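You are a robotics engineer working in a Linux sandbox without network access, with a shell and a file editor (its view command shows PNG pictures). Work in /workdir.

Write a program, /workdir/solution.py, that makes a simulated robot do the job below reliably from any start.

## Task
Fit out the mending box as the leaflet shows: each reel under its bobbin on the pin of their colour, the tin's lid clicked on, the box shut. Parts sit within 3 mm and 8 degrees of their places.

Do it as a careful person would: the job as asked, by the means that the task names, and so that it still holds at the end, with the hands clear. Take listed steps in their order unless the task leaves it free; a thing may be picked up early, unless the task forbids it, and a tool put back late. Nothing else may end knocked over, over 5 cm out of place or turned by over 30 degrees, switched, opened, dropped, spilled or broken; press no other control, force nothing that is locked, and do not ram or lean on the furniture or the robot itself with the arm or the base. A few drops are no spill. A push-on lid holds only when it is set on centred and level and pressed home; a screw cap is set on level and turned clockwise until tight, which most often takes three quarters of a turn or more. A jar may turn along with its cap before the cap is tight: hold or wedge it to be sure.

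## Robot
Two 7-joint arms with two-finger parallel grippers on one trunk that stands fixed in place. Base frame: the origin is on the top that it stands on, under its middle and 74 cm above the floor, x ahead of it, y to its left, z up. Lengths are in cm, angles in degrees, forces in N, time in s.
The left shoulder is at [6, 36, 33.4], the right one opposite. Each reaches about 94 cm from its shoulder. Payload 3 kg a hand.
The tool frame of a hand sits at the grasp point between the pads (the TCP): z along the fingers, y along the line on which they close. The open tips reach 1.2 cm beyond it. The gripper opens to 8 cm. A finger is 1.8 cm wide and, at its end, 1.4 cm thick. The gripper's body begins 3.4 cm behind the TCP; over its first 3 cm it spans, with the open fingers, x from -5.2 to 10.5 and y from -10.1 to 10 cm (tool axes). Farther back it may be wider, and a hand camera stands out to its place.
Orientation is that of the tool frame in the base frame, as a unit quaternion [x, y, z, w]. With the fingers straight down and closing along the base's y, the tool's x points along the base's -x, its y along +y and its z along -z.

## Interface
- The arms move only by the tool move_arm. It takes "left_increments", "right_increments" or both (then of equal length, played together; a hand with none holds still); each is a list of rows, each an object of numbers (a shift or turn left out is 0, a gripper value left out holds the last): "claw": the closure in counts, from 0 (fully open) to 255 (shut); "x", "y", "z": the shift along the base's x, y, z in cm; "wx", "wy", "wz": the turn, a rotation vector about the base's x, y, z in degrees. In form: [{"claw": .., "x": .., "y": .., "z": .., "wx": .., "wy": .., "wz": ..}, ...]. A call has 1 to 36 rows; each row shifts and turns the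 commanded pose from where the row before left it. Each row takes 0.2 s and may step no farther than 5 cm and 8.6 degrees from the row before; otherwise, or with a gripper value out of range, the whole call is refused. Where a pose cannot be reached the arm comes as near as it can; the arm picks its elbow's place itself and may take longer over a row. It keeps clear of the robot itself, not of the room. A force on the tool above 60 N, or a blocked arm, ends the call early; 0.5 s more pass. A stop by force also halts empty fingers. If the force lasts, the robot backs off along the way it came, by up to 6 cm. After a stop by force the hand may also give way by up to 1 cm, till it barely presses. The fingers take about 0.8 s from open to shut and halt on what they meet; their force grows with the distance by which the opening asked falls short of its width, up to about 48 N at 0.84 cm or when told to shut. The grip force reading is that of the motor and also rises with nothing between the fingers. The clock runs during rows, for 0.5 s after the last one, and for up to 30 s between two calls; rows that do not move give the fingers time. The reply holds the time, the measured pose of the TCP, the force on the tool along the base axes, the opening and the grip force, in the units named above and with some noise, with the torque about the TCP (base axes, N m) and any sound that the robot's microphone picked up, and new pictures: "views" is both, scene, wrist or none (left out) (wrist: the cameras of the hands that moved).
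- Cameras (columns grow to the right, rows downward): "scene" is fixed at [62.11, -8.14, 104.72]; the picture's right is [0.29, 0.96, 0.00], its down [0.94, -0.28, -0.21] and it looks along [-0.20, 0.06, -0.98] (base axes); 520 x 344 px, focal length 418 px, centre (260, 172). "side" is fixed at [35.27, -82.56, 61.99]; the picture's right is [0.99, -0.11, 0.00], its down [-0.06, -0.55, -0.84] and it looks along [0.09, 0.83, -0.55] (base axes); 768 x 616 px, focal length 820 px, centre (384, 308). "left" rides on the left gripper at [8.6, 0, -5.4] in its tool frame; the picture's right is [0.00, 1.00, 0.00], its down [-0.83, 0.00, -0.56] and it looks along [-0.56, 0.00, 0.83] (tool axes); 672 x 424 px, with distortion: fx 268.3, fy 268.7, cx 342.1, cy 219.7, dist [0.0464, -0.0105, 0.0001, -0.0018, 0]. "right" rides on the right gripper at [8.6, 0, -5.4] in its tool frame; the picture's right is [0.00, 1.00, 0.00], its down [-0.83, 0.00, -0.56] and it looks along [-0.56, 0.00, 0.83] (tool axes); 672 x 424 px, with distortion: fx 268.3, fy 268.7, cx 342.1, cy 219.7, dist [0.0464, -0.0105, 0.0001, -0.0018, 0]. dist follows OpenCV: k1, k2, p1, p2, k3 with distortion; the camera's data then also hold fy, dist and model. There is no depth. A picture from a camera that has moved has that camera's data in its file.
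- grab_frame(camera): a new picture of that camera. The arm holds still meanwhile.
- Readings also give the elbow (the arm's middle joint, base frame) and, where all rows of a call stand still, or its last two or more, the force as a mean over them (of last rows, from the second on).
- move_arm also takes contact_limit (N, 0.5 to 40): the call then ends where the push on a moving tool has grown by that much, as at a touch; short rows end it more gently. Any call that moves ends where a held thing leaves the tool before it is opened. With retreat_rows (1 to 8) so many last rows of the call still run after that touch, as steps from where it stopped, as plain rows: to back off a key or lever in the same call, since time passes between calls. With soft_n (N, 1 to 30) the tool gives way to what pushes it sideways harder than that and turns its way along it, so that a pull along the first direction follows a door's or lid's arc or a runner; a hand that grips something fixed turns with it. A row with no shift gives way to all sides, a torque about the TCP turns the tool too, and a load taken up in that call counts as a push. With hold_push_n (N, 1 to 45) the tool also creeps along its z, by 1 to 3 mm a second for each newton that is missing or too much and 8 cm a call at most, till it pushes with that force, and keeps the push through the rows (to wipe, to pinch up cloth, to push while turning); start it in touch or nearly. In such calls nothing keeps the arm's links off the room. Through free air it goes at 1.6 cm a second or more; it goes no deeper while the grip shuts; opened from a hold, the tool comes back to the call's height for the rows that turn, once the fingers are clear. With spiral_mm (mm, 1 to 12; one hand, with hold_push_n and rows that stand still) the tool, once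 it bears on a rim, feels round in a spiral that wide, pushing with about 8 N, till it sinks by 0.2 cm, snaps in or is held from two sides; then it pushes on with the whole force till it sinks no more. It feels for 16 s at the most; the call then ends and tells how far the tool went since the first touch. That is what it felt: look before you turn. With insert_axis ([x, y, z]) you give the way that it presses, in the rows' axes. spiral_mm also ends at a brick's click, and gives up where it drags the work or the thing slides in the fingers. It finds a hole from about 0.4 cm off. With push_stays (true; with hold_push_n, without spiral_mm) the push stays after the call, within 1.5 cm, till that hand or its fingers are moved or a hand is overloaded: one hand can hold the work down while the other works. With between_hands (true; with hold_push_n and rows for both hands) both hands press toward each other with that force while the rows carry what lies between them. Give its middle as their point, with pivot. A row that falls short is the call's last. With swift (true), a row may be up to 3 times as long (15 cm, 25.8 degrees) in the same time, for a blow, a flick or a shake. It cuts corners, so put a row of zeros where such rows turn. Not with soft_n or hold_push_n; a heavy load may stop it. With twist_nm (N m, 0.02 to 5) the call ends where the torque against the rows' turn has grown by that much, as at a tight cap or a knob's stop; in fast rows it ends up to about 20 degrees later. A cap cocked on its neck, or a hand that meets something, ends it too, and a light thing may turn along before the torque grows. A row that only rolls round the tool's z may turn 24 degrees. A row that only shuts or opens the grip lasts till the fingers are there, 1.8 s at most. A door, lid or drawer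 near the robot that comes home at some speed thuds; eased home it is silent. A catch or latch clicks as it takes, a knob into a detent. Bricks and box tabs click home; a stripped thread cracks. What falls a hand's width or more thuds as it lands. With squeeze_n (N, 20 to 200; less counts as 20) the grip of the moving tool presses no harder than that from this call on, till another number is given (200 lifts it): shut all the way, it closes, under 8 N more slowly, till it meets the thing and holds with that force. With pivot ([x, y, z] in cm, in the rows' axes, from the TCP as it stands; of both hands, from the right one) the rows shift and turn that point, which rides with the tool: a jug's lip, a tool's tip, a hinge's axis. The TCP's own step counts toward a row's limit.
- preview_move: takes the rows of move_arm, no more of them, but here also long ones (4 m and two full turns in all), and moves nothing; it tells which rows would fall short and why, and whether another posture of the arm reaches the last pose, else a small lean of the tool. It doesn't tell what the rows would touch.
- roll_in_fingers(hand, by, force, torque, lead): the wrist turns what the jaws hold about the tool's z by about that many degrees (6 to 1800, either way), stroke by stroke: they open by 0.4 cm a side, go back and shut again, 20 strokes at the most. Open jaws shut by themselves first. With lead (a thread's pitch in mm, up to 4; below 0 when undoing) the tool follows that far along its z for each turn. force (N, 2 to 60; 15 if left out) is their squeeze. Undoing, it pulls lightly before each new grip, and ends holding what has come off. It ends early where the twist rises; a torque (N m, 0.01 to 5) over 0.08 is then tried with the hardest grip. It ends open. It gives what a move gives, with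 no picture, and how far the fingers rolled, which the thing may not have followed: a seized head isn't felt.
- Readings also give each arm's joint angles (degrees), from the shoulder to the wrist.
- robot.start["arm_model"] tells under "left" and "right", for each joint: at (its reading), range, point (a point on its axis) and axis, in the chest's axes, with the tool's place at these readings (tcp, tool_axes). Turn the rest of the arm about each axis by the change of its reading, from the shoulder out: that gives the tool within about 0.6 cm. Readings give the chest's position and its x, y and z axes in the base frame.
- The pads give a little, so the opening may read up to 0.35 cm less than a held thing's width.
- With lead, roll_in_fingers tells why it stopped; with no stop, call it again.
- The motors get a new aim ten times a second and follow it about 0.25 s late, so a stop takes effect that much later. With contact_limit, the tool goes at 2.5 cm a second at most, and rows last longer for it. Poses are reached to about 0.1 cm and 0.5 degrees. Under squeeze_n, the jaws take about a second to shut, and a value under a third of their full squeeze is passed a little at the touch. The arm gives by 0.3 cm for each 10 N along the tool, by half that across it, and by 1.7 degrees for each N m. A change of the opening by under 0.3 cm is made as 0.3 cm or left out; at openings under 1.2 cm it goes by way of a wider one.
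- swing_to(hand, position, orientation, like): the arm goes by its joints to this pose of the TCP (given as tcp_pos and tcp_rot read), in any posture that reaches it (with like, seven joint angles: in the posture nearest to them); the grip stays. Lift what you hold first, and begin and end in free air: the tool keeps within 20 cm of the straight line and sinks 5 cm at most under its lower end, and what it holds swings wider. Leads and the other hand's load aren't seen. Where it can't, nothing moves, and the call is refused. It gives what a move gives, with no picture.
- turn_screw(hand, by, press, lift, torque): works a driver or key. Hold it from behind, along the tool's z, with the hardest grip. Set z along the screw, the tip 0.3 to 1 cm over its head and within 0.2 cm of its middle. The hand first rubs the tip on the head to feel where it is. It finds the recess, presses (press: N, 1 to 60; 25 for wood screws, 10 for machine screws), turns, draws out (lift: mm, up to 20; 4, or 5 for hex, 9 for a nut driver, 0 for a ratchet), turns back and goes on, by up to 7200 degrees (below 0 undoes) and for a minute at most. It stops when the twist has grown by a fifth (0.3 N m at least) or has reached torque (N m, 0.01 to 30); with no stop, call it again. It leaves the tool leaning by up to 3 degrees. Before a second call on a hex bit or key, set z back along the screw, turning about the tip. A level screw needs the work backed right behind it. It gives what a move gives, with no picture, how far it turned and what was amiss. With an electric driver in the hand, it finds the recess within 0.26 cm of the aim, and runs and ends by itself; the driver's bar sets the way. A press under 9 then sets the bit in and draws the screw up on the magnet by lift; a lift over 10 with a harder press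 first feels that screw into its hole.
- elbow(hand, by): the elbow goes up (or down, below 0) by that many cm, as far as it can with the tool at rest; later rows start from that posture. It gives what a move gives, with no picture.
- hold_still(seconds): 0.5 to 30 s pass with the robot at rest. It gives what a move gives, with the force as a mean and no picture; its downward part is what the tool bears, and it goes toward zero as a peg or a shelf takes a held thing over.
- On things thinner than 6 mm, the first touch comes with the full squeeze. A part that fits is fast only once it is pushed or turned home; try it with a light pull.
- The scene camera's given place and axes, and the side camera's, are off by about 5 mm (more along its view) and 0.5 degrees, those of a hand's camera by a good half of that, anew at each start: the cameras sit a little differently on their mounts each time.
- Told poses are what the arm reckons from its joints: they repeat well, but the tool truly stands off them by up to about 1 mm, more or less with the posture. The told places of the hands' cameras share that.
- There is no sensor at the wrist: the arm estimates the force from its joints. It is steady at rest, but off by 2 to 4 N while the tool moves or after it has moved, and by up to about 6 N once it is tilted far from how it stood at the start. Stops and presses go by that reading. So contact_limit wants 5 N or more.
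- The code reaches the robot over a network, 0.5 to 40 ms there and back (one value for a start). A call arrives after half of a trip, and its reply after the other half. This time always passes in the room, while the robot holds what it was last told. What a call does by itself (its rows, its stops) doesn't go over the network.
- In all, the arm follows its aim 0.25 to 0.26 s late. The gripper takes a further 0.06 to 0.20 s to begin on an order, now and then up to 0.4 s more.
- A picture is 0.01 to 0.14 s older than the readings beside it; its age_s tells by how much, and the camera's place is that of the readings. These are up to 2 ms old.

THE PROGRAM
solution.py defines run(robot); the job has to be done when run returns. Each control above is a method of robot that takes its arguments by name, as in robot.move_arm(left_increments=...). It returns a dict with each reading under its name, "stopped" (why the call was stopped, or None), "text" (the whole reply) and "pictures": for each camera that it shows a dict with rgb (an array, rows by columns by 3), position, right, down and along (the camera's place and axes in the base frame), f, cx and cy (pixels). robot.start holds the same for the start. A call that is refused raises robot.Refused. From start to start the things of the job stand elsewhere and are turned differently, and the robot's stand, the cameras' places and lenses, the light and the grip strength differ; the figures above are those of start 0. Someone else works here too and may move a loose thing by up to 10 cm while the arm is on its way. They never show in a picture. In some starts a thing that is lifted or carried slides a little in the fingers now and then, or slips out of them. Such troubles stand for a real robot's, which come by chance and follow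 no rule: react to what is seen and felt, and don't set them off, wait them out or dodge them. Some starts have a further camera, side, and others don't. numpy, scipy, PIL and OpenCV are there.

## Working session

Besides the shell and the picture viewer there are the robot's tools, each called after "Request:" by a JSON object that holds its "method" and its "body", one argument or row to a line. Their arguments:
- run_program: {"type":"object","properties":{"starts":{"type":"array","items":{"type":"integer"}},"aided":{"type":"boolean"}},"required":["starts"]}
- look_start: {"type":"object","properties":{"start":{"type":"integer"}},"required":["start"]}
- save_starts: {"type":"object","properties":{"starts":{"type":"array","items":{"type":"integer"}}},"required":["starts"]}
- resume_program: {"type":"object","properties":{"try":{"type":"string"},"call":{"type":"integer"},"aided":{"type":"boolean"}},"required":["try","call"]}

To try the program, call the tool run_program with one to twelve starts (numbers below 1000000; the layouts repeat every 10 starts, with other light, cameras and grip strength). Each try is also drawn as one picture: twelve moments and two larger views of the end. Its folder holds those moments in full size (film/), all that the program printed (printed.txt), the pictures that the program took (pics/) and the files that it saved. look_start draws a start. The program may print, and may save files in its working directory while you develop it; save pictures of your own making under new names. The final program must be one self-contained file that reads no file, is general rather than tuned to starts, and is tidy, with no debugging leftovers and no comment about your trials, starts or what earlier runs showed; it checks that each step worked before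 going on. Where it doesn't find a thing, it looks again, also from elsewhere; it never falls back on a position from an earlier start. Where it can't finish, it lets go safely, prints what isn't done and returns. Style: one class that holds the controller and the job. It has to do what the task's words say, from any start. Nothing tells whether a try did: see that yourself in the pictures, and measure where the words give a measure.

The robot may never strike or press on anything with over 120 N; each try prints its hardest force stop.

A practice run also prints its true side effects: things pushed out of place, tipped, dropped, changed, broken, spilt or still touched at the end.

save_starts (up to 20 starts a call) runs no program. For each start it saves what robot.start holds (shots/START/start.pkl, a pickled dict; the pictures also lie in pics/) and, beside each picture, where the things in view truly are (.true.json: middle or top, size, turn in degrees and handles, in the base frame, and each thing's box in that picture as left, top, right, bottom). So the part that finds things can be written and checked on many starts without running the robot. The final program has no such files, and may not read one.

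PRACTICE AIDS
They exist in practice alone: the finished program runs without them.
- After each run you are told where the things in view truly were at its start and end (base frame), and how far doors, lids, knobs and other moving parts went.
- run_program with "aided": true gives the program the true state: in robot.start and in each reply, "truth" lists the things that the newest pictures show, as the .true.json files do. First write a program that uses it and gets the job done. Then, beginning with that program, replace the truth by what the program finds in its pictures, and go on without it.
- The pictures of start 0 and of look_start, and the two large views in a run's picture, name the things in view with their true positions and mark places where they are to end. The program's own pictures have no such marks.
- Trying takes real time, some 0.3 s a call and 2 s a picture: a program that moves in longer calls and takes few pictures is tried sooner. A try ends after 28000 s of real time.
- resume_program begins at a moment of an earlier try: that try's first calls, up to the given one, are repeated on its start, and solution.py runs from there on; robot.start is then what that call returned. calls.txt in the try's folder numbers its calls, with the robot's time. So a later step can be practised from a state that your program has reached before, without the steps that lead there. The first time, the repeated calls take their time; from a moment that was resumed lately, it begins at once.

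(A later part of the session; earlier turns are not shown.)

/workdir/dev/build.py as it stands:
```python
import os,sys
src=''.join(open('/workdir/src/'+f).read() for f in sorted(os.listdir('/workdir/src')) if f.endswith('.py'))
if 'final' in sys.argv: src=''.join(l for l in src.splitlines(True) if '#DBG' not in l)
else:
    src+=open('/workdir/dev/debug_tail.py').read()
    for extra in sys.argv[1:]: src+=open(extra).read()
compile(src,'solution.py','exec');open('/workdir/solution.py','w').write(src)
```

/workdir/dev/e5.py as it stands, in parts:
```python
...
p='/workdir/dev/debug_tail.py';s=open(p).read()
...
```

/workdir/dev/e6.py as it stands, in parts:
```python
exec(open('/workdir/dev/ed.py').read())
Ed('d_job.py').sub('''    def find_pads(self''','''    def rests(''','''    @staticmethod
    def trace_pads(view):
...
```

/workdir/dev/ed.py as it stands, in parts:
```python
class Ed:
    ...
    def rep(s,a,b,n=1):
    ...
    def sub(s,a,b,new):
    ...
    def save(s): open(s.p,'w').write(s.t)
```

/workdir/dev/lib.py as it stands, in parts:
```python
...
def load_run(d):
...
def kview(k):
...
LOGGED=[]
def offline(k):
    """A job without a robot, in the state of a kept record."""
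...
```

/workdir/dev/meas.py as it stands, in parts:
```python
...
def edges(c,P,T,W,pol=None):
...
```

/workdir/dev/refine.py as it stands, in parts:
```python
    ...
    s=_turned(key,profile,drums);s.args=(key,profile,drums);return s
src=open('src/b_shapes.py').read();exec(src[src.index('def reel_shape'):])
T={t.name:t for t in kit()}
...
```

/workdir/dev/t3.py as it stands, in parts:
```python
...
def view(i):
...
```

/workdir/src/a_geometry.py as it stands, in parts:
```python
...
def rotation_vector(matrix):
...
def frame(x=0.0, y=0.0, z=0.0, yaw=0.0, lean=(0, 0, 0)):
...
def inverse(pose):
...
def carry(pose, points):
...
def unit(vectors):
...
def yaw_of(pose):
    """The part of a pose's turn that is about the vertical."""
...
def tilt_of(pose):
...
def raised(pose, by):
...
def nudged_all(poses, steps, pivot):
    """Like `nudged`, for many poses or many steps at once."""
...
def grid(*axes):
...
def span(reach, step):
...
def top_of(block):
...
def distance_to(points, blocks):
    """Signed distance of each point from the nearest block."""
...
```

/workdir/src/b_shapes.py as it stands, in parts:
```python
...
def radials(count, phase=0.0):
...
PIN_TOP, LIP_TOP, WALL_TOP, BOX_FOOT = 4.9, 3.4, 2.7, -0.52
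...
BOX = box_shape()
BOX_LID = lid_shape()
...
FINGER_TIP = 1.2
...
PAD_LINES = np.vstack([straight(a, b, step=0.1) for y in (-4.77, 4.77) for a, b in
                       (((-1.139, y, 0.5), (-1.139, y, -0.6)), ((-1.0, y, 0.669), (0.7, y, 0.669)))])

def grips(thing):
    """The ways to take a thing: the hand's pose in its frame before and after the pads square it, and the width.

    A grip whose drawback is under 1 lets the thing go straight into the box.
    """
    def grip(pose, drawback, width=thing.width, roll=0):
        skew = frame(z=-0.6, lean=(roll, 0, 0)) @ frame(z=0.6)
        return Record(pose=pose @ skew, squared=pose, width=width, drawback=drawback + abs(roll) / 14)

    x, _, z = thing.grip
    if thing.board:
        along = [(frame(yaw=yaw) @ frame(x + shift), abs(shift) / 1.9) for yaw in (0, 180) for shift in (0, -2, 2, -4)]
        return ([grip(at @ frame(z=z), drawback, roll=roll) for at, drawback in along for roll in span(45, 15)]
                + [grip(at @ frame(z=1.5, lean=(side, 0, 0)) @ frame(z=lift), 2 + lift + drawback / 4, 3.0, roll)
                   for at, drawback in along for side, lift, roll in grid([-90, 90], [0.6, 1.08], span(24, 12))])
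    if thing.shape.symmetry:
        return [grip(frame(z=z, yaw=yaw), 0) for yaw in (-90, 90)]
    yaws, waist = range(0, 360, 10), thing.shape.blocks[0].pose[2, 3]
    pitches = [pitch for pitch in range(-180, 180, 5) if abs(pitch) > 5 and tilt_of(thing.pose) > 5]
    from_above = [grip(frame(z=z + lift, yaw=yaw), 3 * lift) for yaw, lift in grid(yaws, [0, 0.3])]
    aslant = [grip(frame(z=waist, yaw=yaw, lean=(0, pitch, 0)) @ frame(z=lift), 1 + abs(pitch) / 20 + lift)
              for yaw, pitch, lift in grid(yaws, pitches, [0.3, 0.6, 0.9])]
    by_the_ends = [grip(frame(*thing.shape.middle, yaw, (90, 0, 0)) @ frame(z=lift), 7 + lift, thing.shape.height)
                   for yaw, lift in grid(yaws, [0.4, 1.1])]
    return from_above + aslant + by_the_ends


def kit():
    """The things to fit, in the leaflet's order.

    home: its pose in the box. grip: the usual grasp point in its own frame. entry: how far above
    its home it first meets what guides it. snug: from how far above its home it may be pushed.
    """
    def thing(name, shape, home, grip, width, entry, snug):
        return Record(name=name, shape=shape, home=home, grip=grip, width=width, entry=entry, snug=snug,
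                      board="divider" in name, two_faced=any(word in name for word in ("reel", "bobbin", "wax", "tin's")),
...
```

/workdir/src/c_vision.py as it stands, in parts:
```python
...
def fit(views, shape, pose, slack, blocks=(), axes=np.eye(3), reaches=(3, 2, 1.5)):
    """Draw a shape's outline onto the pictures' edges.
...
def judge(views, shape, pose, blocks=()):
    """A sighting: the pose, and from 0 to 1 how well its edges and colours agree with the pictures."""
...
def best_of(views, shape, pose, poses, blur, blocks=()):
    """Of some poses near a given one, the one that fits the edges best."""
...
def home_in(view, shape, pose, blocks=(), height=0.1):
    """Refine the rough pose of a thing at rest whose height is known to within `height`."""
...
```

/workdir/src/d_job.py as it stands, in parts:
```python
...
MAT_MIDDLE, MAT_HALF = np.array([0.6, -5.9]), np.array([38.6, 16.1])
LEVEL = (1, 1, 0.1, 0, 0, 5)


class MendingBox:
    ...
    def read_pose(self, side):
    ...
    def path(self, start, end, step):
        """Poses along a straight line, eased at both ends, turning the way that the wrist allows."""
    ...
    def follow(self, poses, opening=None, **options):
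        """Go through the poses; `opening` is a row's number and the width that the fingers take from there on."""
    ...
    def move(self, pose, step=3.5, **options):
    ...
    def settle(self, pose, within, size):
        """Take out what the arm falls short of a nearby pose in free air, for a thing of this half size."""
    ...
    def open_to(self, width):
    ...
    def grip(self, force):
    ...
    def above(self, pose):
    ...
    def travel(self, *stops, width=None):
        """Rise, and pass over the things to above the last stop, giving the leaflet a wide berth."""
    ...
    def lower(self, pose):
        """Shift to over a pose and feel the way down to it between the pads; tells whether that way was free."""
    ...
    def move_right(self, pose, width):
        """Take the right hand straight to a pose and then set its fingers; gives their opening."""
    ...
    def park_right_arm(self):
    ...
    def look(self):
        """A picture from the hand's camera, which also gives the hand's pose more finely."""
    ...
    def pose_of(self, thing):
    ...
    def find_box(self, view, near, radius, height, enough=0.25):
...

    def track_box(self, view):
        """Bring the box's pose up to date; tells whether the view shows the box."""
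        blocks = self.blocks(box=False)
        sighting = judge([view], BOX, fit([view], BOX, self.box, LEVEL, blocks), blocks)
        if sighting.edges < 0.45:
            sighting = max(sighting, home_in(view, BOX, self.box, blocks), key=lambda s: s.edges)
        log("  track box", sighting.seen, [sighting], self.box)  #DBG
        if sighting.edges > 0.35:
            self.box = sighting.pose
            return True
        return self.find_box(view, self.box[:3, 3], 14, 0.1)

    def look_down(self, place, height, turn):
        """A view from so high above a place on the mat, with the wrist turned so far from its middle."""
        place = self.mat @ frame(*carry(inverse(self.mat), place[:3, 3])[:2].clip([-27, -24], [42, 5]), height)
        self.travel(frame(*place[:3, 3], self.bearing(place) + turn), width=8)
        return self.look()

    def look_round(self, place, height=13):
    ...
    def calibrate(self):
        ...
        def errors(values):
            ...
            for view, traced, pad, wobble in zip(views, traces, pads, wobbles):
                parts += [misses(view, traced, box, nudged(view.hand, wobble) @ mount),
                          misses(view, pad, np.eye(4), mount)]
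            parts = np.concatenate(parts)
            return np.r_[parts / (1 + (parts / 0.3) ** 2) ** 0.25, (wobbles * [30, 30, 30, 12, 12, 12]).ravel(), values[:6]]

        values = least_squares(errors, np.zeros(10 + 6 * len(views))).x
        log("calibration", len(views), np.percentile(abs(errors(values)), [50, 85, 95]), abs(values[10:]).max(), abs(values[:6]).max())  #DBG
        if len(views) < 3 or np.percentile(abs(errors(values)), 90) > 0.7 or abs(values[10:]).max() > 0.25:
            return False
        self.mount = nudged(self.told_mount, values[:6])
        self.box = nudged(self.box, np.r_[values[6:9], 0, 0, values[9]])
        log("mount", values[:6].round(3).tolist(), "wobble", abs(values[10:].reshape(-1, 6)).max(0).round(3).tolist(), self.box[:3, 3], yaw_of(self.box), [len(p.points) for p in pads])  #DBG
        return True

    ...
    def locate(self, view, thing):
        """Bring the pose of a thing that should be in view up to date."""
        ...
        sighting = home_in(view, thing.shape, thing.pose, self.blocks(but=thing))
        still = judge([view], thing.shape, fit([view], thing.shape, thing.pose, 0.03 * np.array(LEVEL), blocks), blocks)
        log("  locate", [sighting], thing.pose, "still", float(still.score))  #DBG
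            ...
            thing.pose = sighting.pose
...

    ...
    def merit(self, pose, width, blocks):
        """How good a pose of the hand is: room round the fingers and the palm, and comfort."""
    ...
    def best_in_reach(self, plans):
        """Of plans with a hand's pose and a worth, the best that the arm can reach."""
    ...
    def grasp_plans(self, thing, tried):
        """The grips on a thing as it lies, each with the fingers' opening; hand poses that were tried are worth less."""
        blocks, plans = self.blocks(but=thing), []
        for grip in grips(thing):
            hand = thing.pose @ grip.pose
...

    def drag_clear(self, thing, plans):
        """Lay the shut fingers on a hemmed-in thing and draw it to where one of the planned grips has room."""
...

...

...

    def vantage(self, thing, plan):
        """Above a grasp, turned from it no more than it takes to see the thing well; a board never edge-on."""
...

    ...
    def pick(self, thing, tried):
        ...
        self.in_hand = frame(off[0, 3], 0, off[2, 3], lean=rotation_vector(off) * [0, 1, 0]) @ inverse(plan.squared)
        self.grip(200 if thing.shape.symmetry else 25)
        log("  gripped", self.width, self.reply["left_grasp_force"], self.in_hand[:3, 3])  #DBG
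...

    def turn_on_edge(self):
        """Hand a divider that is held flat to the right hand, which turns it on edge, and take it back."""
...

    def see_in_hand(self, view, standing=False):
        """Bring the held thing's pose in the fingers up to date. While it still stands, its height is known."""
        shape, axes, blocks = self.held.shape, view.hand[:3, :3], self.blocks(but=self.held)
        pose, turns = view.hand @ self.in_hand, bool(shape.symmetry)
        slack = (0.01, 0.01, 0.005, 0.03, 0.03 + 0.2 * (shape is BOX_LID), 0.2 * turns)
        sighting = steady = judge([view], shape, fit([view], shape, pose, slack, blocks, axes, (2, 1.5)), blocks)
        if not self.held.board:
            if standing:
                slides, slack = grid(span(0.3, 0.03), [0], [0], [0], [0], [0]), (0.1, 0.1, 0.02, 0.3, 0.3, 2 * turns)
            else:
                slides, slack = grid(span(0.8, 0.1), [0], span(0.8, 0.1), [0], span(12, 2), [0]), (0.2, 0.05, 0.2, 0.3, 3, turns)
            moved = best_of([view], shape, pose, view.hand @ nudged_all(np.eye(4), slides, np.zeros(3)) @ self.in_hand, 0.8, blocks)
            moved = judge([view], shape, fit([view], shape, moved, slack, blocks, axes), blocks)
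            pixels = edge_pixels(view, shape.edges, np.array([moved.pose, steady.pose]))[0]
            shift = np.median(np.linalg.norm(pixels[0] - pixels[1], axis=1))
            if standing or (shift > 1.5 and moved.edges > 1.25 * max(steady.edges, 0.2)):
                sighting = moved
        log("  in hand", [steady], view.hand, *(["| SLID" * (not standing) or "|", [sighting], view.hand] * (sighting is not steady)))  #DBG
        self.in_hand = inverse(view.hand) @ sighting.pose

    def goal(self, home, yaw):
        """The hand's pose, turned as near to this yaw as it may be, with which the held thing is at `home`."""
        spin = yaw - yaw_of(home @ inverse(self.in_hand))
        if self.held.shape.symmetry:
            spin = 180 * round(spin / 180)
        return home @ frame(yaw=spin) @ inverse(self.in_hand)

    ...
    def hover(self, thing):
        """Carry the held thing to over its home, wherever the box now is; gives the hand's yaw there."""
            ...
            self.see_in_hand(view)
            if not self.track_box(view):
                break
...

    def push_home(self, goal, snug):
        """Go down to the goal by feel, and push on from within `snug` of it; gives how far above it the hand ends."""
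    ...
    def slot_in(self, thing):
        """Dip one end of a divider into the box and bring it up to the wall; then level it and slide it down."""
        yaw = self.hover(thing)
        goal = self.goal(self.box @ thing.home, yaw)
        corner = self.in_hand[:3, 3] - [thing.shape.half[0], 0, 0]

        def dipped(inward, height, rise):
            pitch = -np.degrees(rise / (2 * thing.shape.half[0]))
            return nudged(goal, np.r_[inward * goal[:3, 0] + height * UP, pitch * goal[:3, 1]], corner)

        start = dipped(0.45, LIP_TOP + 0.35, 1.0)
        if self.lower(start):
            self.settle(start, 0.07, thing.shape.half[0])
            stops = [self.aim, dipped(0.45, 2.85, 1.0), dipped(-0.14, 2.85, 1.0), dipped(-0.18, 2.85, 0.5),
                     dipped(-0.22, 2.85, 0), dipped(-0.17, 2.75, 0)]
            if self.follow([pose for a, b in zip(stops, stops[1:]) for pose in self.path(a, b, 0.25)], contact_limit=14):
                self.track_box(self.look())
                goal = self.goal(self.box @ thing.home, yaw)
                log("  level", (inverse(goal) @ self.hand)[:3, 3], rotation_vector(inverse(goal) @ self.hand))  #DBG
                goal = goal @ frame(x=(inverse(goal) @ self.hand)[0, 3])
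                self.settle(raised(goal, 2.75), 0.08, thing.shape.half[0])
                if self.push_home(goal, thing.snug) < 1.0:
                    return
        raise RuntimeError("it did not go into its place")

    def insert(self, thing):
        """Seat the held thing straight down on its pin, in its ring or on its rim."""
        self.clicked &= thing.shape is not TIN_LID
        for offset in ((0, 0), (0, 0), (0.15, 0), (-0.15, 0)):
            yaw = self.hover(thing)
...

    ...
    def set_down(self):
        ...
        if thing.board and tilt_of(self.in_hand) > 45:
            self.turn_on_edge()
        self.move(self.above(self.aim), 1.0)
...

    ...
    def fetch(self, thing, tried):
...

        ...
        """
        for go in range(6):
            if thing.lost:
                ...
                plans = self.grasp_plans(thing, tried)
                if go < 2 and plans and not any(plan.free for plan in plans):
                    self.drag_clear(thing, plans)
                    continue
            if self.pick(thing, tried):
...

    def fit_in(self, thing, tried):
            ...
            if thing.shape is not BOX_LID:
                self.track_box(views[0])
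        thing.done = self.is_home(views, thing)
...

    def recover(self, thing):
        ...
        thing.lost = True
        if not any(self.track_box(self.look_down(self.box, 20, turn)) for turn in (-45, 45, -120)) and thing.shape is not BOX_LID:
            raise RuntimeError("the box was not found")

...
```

```bash
cd /workdir && cat > dev/t12.py <<'E'
exec(open('/workdir/dev/lib.py').read())
for d in sorted(glob.glob('runs/012_*')):
    K=load_run(d)
    ids=[i for i,k in enumerate(K) if k['held']=="box's lid"]
    if not ids: continue
    i=ids[1];k=K[i];j=offline(k);j.held=j.T[k['held']];j.in_hand=k['in_hand'];v=kview(k)
    # box from the four inspection views
    vs=[kview(K[n]) for n in range(ids[0]-6,ids[0]-2)];j0=offline(K[ids[0]-3]);b0=j0.blocks(box=False)
    box=fit(vs,BOX,k['box'],LEVEL,b0);dd=inverse(k['box'])@box
    blocks=j.blocks(box=False);out=[f"multi {dd[:3,3]} {yaw_of(dd):.2f}"]
    for sl in (0.01,0.03,1):
        s=judge([v],BOX,fit([v],BOX,box,sl*np.array(LEVEL),blocks),blocks);dd=inverse(box)@s.pose
        out.append(f"e{s.edges:.2f} n{s.seen} {dd[:3,3]} {yaw_of(dd):.2f}")
    print(d[9:],' | '.join(out))
E
python3 dev/t12.py; grep -h "track box" runs/012_*/log.txt runs/010_*/log.txt | awk '{gsub(/[][]/," "); for(i=1;i<=NF;i++) if($i ~ /^c[01]\./){x=$(i+1);y=$(i+2); if (x*x+y*y>0.09) print}}' | head -20
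```

```text
start20 multi [-0.01 -0.03  0.02] 0.03 | e0.55 n168 [-0.   -0.01  0.  ] 0.03 | e0.61 n167 [-0.01 -0.01  0.  ] 0.05 | e0.63 n166 [-0.03 -0.01 -0.01] 0.05
start21 multi [0.   0.03 0.01] 0.05 | e0.67 n196 [-0.  0.  0.] -0.01 | e0.67 n195 [-0.01  0.    0.  ] -0.02 | e0.72 n195 [-0.1   0.    0.04] -0.02
start22 multi [-0.   -0.03  0.  ] 0.02 | e0.57 n168 [-0.   -0.02  0.  ] 0.02 | e0.64 n168 [-0.02 -0.03  0.  ] 0.03 | e0.66 n168 [-0.03 -0.03  0.01] 0.03
start23 multi [-0.01  0.    0.01] 0.00 | e0.52 n174 [-0. -0.  0.] -0.02 | e0.51 n174 [-0.01 -0.01  0.  ] -0.05 | e0.53 n174 [-0.03 -0.01  0.02] -0.06
start24 multi [-0.01 -0.03  0.02] -0.01 | e0.23 n168 [-0.   -0.01 -0.  ] 0.01 | e0.58 n168 [-0.02 -0.08  0.  ] 0.02 | e0.62 n167 [-0.04 -0.09  0.  ] 0.01
start25 multi [ 0.02  0.01 -0.01] -0.01 | e0.77 n171 [ 0.   -0.01  0.  ] 0.01 | e0.76 n171 [-0.   -0.02  0.  ] 0.01 | e0.74 n171 [ 0.   -0.02  0.02] 0.01
start29 multi [ 0.03 -0.01  0.02] -0.12 | e0.56 n174 [0.   0.01 0.  ] 0.03 | e0.57 n174 [0.01 0.01 0.  ] 0.07 | e0.66 n174 [ 0.04  0.01 -0.04] 0.08
start30 multi [-0.01 -0.01  0.03] -0.01 | e0.70 n66 [ 0.   -0.01  0.  ] 0.00 | e0.71 n63 [ 0.   -0.01  0.  ] 0.01 | e0.73 n63 [ 0.01 -0.02  0.01] 0.01
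start31 multi [-0.01 -0.02  0.  ] -0.04 | e0.51 n171 [-0. -0. -0.] 0.03 | e0.56 n172 [-0.01 -0.   -0.  ] 0.06 | e0.60 n172 [-0.05 -0.    0.02] 0.06
 v132    track box 132 e0.46 c0.00   0.11 -0.33 -0.    yaw 1.1 axis  0. 0. 
 v47    track box 991 e0.59 c0.88  -0.35 -0.05 -0.02  yaw -0.3 axis  0. 0. 
```

```bash
cd /workdir && cp -r src old/src4 && cat dev/ed.py && cat > /tmp/e1.py <<'E'
exec(open('/workdir/dev/ed.py').read())
e=Ed('d_job.py')
e.sub('    def see_in_hand(','    def goal(','''    def see_in_hand(self, view, standing=False):
        """Bring the held thing's pose in the fingers up to date. While it still stands, its height is known."""
        shape, axes, blocks = self.held.shape, view.hand[:3, :3], self.blocks(but=self.held)
        pose, turns = view.hand @ self.in_hand, bool(shape.symmetry)

        def refit(slack, x=(0,), z=(0,), pitch=(0,), yaw=(0,), blur=0.8, reaches=(3, 2, 1.5)):
            poses = view.hand @ nudged_all(np.eye(4), grid(x, [0], z, [0], pitch, yaw), np.zeros(3)) @ self.in_hand
            start = best_of([view], shape, pose, poses, blur, blocks)
            return judge([view], shape, fit([view], shape, start, slack, blocks, axes, reaches), blocks)

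        sighting = refit((0.01, 0.01, 0.005, 0.03, 0.03, 0.2 * turns), reaches=(2, 1.5))
        steady = sighting  #DBG
        if standing and not self.held.board:
            sighting = refit((0.1, 0.1, 0.02, 0.3, 0.3, 2 * turns), x=span(0.3, 0.03))
        elif shape is BOX_LID:
            slack = (0.03, 0.02, 0.03, 0.1, 1, 1)
            swung = refit(slack, z=span(0.6, 0.1), pitch=span(5, 1), yaw=span(10, 0.4), blur=2)
            sighting = max(refit(slack), swung, key=lambda each: each.edges)
        elif not self.held.board:
            slid = refit((0.2, 0.05, 0.2, 0.3, 3, 0), x=span(0.8, 0.1), z=span(0.8, 0.1), pitch=span(12, 2))
            if slid.edges > max(sighting.edges, 0.15) + 0.14 + 0.3 * abs((slid.pose - pose)[:3, 3] @ axes[:, 0]):
                sighting = slid
        log("  in hand", [steady], view.hand, *(["| SLID" * (not standing) or "|", [sighting], view.hand] * (sighting is not steady)))  #DBG
        self.in_hand = inverse(view.hand) @ sighting.pose

''')
e.sub('    def track_box(','    def look_down(','''    def track_box(self, views):
        """Bring the box's pose up to date; tells whether the views show the box.

        Past its own lid, so little of it shows that its pose can only be confirmed.
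        """
        blocks, glimpse = self.blocks(box=False), self.held and self.held.shape is BOX_LID
        sighting = judge(views, BOX, fit(views, BOX, self.box, STILL if glimpse else LEVEL, blocks), blocks)
        if sighting.edges < 0.45 and not glimpse:
            pose = fit(views, BOX, home_in(views[0], BOX, self.box, blocks).pose, LEVEL, blocks)
            sighting = max(sighting, judge(views, BOX, pose, blocks), key=lambda each: each.edges)
        log("  track box", sighting.seen, [sighting], self.box)  #DBG
        if sighting.edges > 0.35:
            self.box = sighting.pose
            return True
        if glimpse:
            return sighting.edges > 0.15 or sighting.seen < 80
        return any(self.find_box(view, self.box[:3, 3], 14, 0.1) for view in views)

''')
e.rep('LEVEL = (1, 1, 0.1, 0, 0, 5)\n','LEVEL = np.array([1, 1, 0.1, 0, 0, 5])\nSTILL = 0.03 * LEVEL\n')
e.rep('0.03 * np.array(LEVEL)','STILL')
e.rep('if not self.track_box(view):','if not self.track_box([view]):')
e.rep('self.track_box(views[0])','self.track_box(views)',2)
e.rep('''        if not any(self.track_box(self.look_down(self.box, 20, turn)) for turn in (-45, 45, -120)) and thing.shape is not BOX_LID:
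''','''        if not self.track_box(self.look_round(self.box)) and thing.shape is not BOX_LID:
''')
e.sub('        start = dipped(0.45','    def insert(','''        start = dipped(0.45, LIP_TOP + 0.35, 1.0)
        if not self.lower(start):
            raise RuntimeError("it met something on its way down")
        self.settle(start, 0.07, half)
        stops = [self.aim, dipped(0.45, 2.85, 1.0), dipped(-0.14, 2.85, 1.0), dipped(-0.18, 2.85, 0.5),
                 dipped(-0.22, 2.85, 0), dipped(-0.17, 2.75, 0)]
        if not self.follow([pose for a, b in zip(stops, stops[1:]) for pose in self.path(a, b, 0.25)], contact_limit=14):
            raise RuntimeError("it did not go between the walls")
        for aside, skew in ((0, 0), (0.12, 0), (-0.12, 0), (0, 0.12), (0, -0.12)):
            self.track_box([self.look()])
            goal = self.goal(self.box @ thing.home @ frame(y=aside, yaw=np.degrees(skew / half)), yaw)
            log("  level", (inverse(goal) @ self.hand)[:3, 3], rotation_vector(inverse(goal) @ self.hand))  #DBG
            goal = goal @ frame(x=(inverse(goal) @ self.hand)[0, 3])
            self.settle(raised(goal, 2.75), 0.08, half)
            if self.push_home(goal, thing.snug) < 1.0:
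                return
        raise RuntimeError("it did not go into its guides")

''')
e.rep('''        yaw = self.hover(thing)
        goal = self.goal(self.box @ thing.home, yaw)
        corner = self.in_hand[:3, 3] - [thing.shape.half[0], 0, 0]
''','''        yaw, half = self.hover(thing), thing.shape.half[0]
        goal = self.goal(self.box @ thing.home, yaw)
        corner = self.in_hand[:3, 3] - [half, 0, 0]
''')
e.rep('rise / (2 * thing.shape.half[0])','rise / (2 * half)')
e.rep('for offset in ((0, 0), (0, 0), (0.15, 0), (-0.15, 0)):','for offset in ((0, 0), (0, 0), (0.15, 0), (-0.15, 0), (0, 0.15), (0, -0.15)):')
e.rep('''        if len(views) < 3 or np.percentile(abs(errors(values)), 90) > 0.7 or abs(values[10:]).max() > 0.25:
            return False
''','''        if sum(len(pad.points) > 0.85 * len(PAD_LINES) for pad in pads) < 2 or len(views) < 3:
            return False
        if np.percentile(abs(errors(values)), 90) > 0.7 or abs(values[10:]).max() > 0.25:
            return False
''')
e.save()
E
python3 /tmp/e1.py && cat > dev/t13.py <<'E'
exec(open('/workdir/dev/lib.py').read())
def log(*p):
    s=[x[0] for x in p if isinstance(x,list)];h=p[2];d=inverse(h)@s[-1].pose
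    LOGGED.append(f"e{s[0].edges:.2f}>{s[-1].edges:.2f} {d[:3,3]} {yaw_of(d):.1f} {np.degrees(d[:2,2]).round(1)}")
for d in sorted(glob.glob('runs/012_*')+glob.glob('runs/013_start27')):
    K=load_run(d)
    ids=[i for i,k in enumerate(K) if k['held']=="box's lid"]
    if not ids: continue
    j=offline(K[ids[1]]);j.held=j.T["box's lid"];j.in_hand=K[ids[1]]['in_hand'];LOGGED.clear();t=time.time()
    for i in ids[1:4]+ids[4:6]*('013' in d):
        j.hand=K[i]['hand'];j.see_in_hand(kview(K[i]))
    print(d[9:],' | '.join(LOGGED),round(time.time()-t))
E
python3 dev/t13.py
```

```text
class Ed:
    def __init__(s,p): s.p='/workdir/src/'+p;s.t=open(s.p).read()
    def rep(s,a,b,n=1):
        assert s.t.count(a)>=1 and (n==0 or s.t.count(a)==n),(a,s.t.count(a));s.t=s.t.replace(a,b);return s
    def sub(s,a,b,new):
        i=s.t.index(a);j=s.t.index(b,i+1) if b else len(s.t);s.t=s.t[:i]+new+s.t[j:];return s
    def save(s): open(s.p,'w').write(s.t)
start20 e0.65>0.65 [ 0.02  0.   -4.74] -89.9 [-0.  -0.1] | e0.63>0.64 [ 0.02  0.   -4.74] -89.9 [-0.  -0.1] | e0.61>0.60 [ 0.04  0.   -4.75] -89.9 [-0.1 -0.1] 1
start21 e0.64>0.64 [ 0.    0.01 -4.64] -89.6 [ 0.  -0.1] | e0.64>0.63 [ 0.    0.01 -4.64] -89.6 [ 0.  -0.1] | e0.62>0.62 [ 0.    0.01 -4.63] -89.6 [ 0.1 -0.2] 1
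start22 e0.59>0.59 [-0.01 -0.   -4.79] -90.2 [-0.  0.] | e0.56>0.56 [-0.01 -0.   -4.79] -90.2 [-0.1  0. ] | e0.54>0.59 [ 0.01  0.   -4.79] -90.1 [-0.3 -0. ] 1
start23 e0.41>0.66 [-0.04 -0.   -4.75] -92.9 [-0.   0.1] | e0.50>0.62 [-0.09 -0.   -4.75] -92.9 [0.6 0.1] | e0.43>0.62 [-0.21 -0.02 -4.74] -93.0 [2.2 0.2] 1
start24 e0.67>0.67 [-0.01  0.01 -4.74] -90.1 [-0.3 -0.1] | e0.66>0.66 [-0.01  0.01 -4.74] -90.1 [-0.3 -0.1] | e0.45>0.52 [-0.1   0.01 -4.74] -90.2 [ 0.8 -0.1] 1
start25 e0.66>0.66 [ 0.01 -0.02 -4.77] -90.1 [-0.3  0.2] | e0.66>0.66 [ 0.02 -0.02 -4.77] -90.2 [-0.3  0.2] | e0.63>0.66 [-0.   -0.01 -4.75] -90.2 [-0.2  0.1] 1
start29 e0.58>0.59 [ 0.03  0.03 -4.78] -90.5 [-0.1 -0.3] | e0.54>0.54 [ 0.04  0.03 -4.78] -90.4 [-0.1 -0.3] | e0.51>0.58 [ 0.06  0.02 -4.78] -90.5 [-0.3 -0.2] 1
start30 e0.59>0.60 [-0.01  0.   -4.77] -90.0 [ 0.1 -0. ] | e0.65>0.65 [-0.01  0.   -4.77] -90.0 [ 0.1 -0. ] | e0.63>0.67 [-0.   -0.   -4.77] -90.1 [-0.  0.] 1
start31 e0.42>0.48 [ 0.03 -0.   -4.73] -92.9 [-0.3  0.1] | e0.53>0.59 [ 0.05 -0.01 -4.74] -91.9 [-0.3  0.1] | e0.57>0.61 [ 0.08 -0.01 -4.75] -92.3 [-0.3  0.1] 1
start27 e0.64>0.64 [ 0.08 -0.03 -4.82] -89.7 [-0.1  0.5] | e0.41>0.59 [ 0.03 -0.05 -4.76] -89.8 [0.3 0.6] | e0.62>0.62 [ 0.02 -0.05 -4.75] -89.8 [0.3 0.7] | e0.43>0.48 [-0.08 -0.04 -4.76] -89.7 [1.5 0.5] | e0.51>0.55 [-0.07 -0.03 -4.76] -89.5 [1.4 0.4] 1
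```

```bash
cd /workdir && cat > /tmp/e2.py <<'E'
exec(open('/workdir/dev/ed.py').read())
e=Ed('b_shapes.py')
e.sub('def grips(thing):','def kit():','''def make_grip(pose, width, drawback, squared=None):
    """The hand's pose in a thing's frame, before and after the pads square the thing.

    A grip whose drawback is under 1 lets the thing go straight into the box.
    """
    return Record(pose=pose, squared=pose if squared is None else squared, width=width, drawback=drawback)


def board_grips(thing):
    """Grips on a divider's faces, from above or below, and across its width; anywhere from its middle to an end."""
    x, _, z = thing.grip
    grips, end = [], 1.3 - thing.shape.half[0]
    for yaw, place in grid([0, 180], [x, x + 2, *np.linspace(x, end, 4)[1:]]):
        at, drawback = frame(z=1.5, yaw=yaw) @ frame(place), 0.8 * np.sqrt(abs(place - x))
        for flip, roll in grid([0, 180], span(45, 15)):
            squared = at @ frame(lean=(flip, 0, 0)) @ frame(z=z - 1.5)
            pose = squared @ frame(z=-0.6, lean=(roll, 0, 0)) @ frame(z=0.6)
            grips.append(make_grip(pose, thing.width, drawback + abs(roll) / 14 + flip / 90, squared))
        for side, roll, bite in grid([-90, 90], span(24, 3), [0.3, 0.55, 0.9]):
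            lift = frame(z=FINGER_TIP + 0.2 - 1.5 * np.sin(np.radians(abs(roll))) - bite)
            pose, squared = (at @ frame(lean=(side + share * roll, 0, 0)) @ lift for share in (1, abs(roll) > 8))
            grips.append(make_grip(pose, 3.0, 4.5 + drawback / 2 + abs(roll) / 10 - 2.5 * bite, squared))
    return grips


def round_grips(thing):
    """Grips on a round thing: from above, aslant if it does not stand upright, and by its two ends."""
    shape, yaws = thing.shape, range(0, 360, 10)
    grips = [make_grip(frame(z=thing.grip[2] + lift, yaw=yaw), thing.width, 3 * lift) for yaw, lift in grid(yaws, [0, 0.3])]
    pitches = [pitch for pitch in range(-180, 180, 5) if abs(pitch) > 5 and tilt_of(thing.pose) > 5]
    for yaw, pitch, lift in grid(yaws, pitches, [0.3, 0.6, 0.9]):
        pose = frame(z=shape.blocks[0].pose[2, 3], yaw=yaw, lean=(0, pitch, 0)) @ frame(z=lift)
        grips.append(make_grip(pose, thing.width, 1 + abs(pitch) / 20 + lift))
    for yaw, lift in grid(yaws, [0.4, 1.1]):
        grips.append(make_grip(frame(*shape.middle, yaw, (90, 0, 0)) @ frame(z=lift), shape.height, 7 + lift))
    return grips


def grips_on(thing):
    if thing.shape is BOX_LID:
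        return [make_grip(frame(*thing.grip, yaw), thing.width, 0) for yaw in (-90, 90)]
    return board_grips(thing) if thing.board else round_grips(thing)


''').save()
e=Ed('d_job.py')
e.rep('for grip in grips(thing):','for grip in grips_on(thing):')
e.sub('    def drag_clear(','    def vantage(','''    def way_out(self, thing, plans):
        """The level shift, along a free way, after which one of the planned grips on a thing has the most room."""
        blocks, points = self.blocks(but=thing), carry(thing.pose, thing.shape.edges[:, :3])
        walls = [block for block in blocks + self.room if top_of(block) > points[:, 2].min() + 0.2]
        plans = sorted(plans, key=lambda plan: -plan.worth)
        plans = plans[:10] + plans[10::1 + 2 * (len(plans) // 200)]

        def gain(shift):
            way = points[::2] + np.linspace(0, shift, int(np.linalg.norm(shift) / 0.3) + 2)[:, None]
            gaps = distance_to(way, walls).min(1).clip(None, 0)
            if gaps.min() < gaps[0] - 0.1:
                return gaps.min() - gaps[0] - 99
            room = max(self.merit(frame(*shift) @ plan.hand, plan.opening, blocks) - plan.drawback for plan in plans)
            return room - 0.3 * np.linalg.norm(shift)

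        ways = radials(8) @ frame(yaw=yaw_of(thing.pose if thing.board else self.box))[:3, :3].T
        return max((length * way for way in ways for length in (1, 1.8, 2.7, 4.5)), key=gain)

    def drag(self, thing, shift):
        """Lay the shut fingers on a hemmed-in thing and draw it along."""
        blocks, middle = self.blocks(but=thing), carry(thing.pose, thing.shape.middle)
        points = carry(thing.pose, thing.shape.edges[:, :3])
        top = points[np.hypot(*(points - middle).T[:2]) < 2.6, 2].max() + FINGER_TIP
        plans, shift = [], frame(*(shift + 0.3 * unit(shift)))
        for x, y, yaw in grid(span(0.8, 0.4), span(0.8, 0.4), range(0, 360, 15)):
            hand = frame(*(middle[:2] + (x, y)), top, yaw_of(self.box) + yaw)
            room = min(self.merit(pose, 0, blocks) for pose in (hand, shift @ hand))
            plans.append(Record(hand=hand, worth=room - 4 * np.hypot(x, y)))
        hand = self.best_in_reach(plans).hand
        log("  drag", shift[:3, 3] @ self.mat[:3, :3], hand[:3, 3] - middle, self.merit(hand, 0, blocks))  #DBG
        self.travel(hand)
        self.grip(25)
        if self.lower(raised(hand, 0.5)) and not self.move(raised(hand, -0.8), 0.2, contact_limit=6):
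            self.follow([self.aim] * 4 + self.path(self.aim, shift @ self.aim, 0.25), hold_push_n=8)
            self.aim = self.hand
            log("  dragged", (self.hand - hand)[:3, 3] @ self.mat[:3, :3], self.reply["left_ft_force"])  #DBG
        self.move(self.above(self.aim), 1.0)
        thing.lost = True

''')
e.rep('''                if go < 2 and plans and not any(plan.free for plan in plans):
                    self.drag_clear(thing, plans)
''','''                if go < 3 and plans and not any(plan.free for plan in plans):
                    self.drag(thing, self.way_out(thing, plans))
''')
e.rep('for go in range(6):','for go in range(7):')
e.sub('    def turn_on_edge(','    def see_in_hand(','''    def turn_upright(self):
        """Hand a divider that is held flat or upside down to the right hand, which turns it, and take it back."""
        thing, inverted = self.held, tilt_of(self.in_hand) > 135
        quarter = frame(yaw=90 if inverted else 90 * np.sign(self.in_hand[1, 2]))
        self.travel(frame(*(self.shoulders["right"] + [46, 33 + self.in_hand[0, 3]]), self.mat[2, 3] + 27, -90))
        middle = carry(self.pose_of(thing), thing.shape.middle)
        vice = frame(*middle, lean=(90, 0, 0)) @ frame(z=thing.shape.half[0] - 0.6, yaw=-90 * inverted)
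        try:
            self.move_right(vice @ frame(z=8), 6)
            if not 0.15 < self.move_right(vice, 0) < 0.9:
                raise RuntimeError("the right hand missed it")
            self.held = None
            self.open_to(5)
            self.move(raised(self.aim, 4), 1.0)
            for _ in range(1 + inverted):
                vice = vice @ quarter
                self.move_right(vice, 0)
            self.in_hand = frame(-thing.grip[0], 0, -thing.grip[2])
            self.move(frame(*(middle - thing.shape.middle), -90) @ inverse(self.in_hand), 1.0)
            self.grip(200)
            self.held = thing
        finally:
            self.move_right(self.read_pose("right"), 6)
            self.move_right(vice @ frame(z=8), 6)
            self.park_right_arm()

''')
e.rep('self.turn_on_edge()','self.turn_upright()')
e.rep('self.grip(200 if thing.shape.symmetry else 25)','self.grip(200 if thing.shape.symmetry and plan.width == thing.width else 25)')
e.save()
E
python3 /tmp/e2.py && cat dev/x_drops.py dev/x_boards.py dev/x_round.py && cat > dev/t14.py <<'E'
exec(open('/workdir/dev/lib.py').read())
for d,i,name in (('012_start27',17,'long divider'),('012_start27',21,'long divider'),('011_start6',28,'long divider'),('012_start28',23,'first short divider'),('012_start28',46,'first short divider'),('012_start28',53,'first short divider'),('011_start0',37,'second short divider')):
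    K=load_run('runs/'+d);j=offline(K[i]);t=j.T[name];t.lost=False;t0=time.time()
    P=j.grasp_plans(t,[]);b=max(P,key=lambda p:p.worth)
    print(d,i,(inverse(j.mat)@t.pose)[:3,3],round(tilt_of(t.pose)),len(P),'worth %.1f db %.1f tilt %.0f'%(b.worth,b.drawback,tilt_of(b.hand)),b.pose[:3,3],round(tilt_of(b.pose)),b.free,round(time.time()-t0,1))
    if not any(p.free for p in P):
        s=j.way_out(t,P);t.pose=frame(*s)@t.pose;b=max(j.grasp_plans(t,[]),key=lambda p:p.worth)
        print('   shift',s@j.mat[:3,:3],'worth %.1f db %.1f tilt %.0f'%(b.worth,b.drawback,tilt_of(b.hand)),b.pose[:3,3],b.free,round(time.time()-t0,1))
E
python3 dev/t14.py
```

```text
_work, _play = MendingBox.work_on, MendingBox.play
_DROP = Record(armed=False, dice=None)


def _playing(self, rows, **options):
    if _DROP.armed and self.held and len(rows) > 9 and not options:
        _DROP.armed = False
        n = min(len(rows), 32)
        at = int(_DROP.dice.integers(int(0.3 * n), n))
        rows = rows[:at + 4]
        rows[at]["claw"] = self.claw(self.width + 0.6)
        thing, self.held = self.held, None
        _play(self, rows, **options)
        self.aim = self.hand
        thing.pose, thing.lost = frame(*self.hand[:2, 3], self.mat[2, 3]), True
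        raise RuntimeError("DROPPED")
    return _play(self, rows, **options)


def _working(self, thing):
    if _DROP.dice is None:
        _DROP.dice = np.random.default_rng(int(self.robot.start["pictures"]["left"]["rgb"].sum()))
    _DROP.armed = _DROP.dice.random() < CHANCE(thing)
    if CHANCE(thing) >= 0:
        _work(self, thing)


MendingBox.work_on, MendingBox.play = _working, _playing
CHANCE = lambda thing: 0.7 if thing.board else -1
MendingBox.inspect = lambda *a: None
CHANCE = lambda thing: 0 if thing.board else 0.3
012_start27 17 [-0.   -9.14  0.07] 1 80 worth -8.9 db 1.1 tilt 14 [-0.   -0.16  2.58] 15 False 0.3
   shift [-0.  -2.7  0. ] worth 4.7 db 0.0 tilt 1 [0.  0.  2.6] True 5.5
012_start27 21 [-0.03 -9.13  0.33] 91 1020 worth -20.0 db 4.0 tilt 4 [0.   1.02 1.55] 87 False 2.8
   shift [4.5  0.02 0.  ] worth -0.7 db 5.1 tilt 1 [10.65  1.1   1.5 ] True 8.8
011_start6 28 [ 0.01 -5.47  1.31] 92 1020 worth -12.2 db 3.4 tilt 5 [-0.   -0.77  1.54] 87 False 2.7
   shift [-0.02  1.    0.  ] worth -1.3 db 4.0 tilt 5 [-0.   -1.02  1.55] True 6.0
012_start28 23 [  2.61 -10.49   2.91] 79 900 worth 0.2 db 3.1 tilt 24 [ 6.15 -0.5   1.5 ] 90 True 2.6
012_start28 46 [ 11.12 -17.51   1.12] 107 800 worth -3.6 db 6.0 tilt 1 [ 3.18 -0.61  1.3 ] 108 True 1.8
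012_start28 53 [ 11.19 -16.79   3.04] 180 80 worth 2.7 db 2.0 tilt 0 [ 1.7 -0.   0.4] 180 True 0.2Traceback (most recent call last):
  File "/workdir/dev/t14.py", line 3, in <module>
    K=load_run('runs/'+d);j=offline(K[i]);t=j.T[name];t.lost=False;t0=time.time()
                                    ~^^^
IndexError: list index out of range
```

```bash
cd /workdir && cat > /tmp/e3.py <<'E'
exec(open('/workdir/dev/ed.py').read())
e=Ed('d_job.py')
e.rep('''            return room - 0.3 * np.linalg.norm(shift)
''','''            return room - 0.3 * np.linalg.norm(shift) - 4 * thing.board * abs(shift @ thing.pose[:3, 1])
''').save()
E
python3 /tmp/e3.py; sed -i 's/0.7 if thing.board/0.9 if thing.board/' dev/x_boards.py; python3 dev/build.py dev/x_drops.py dev/x_boards.py
```

```text
(no output)
```

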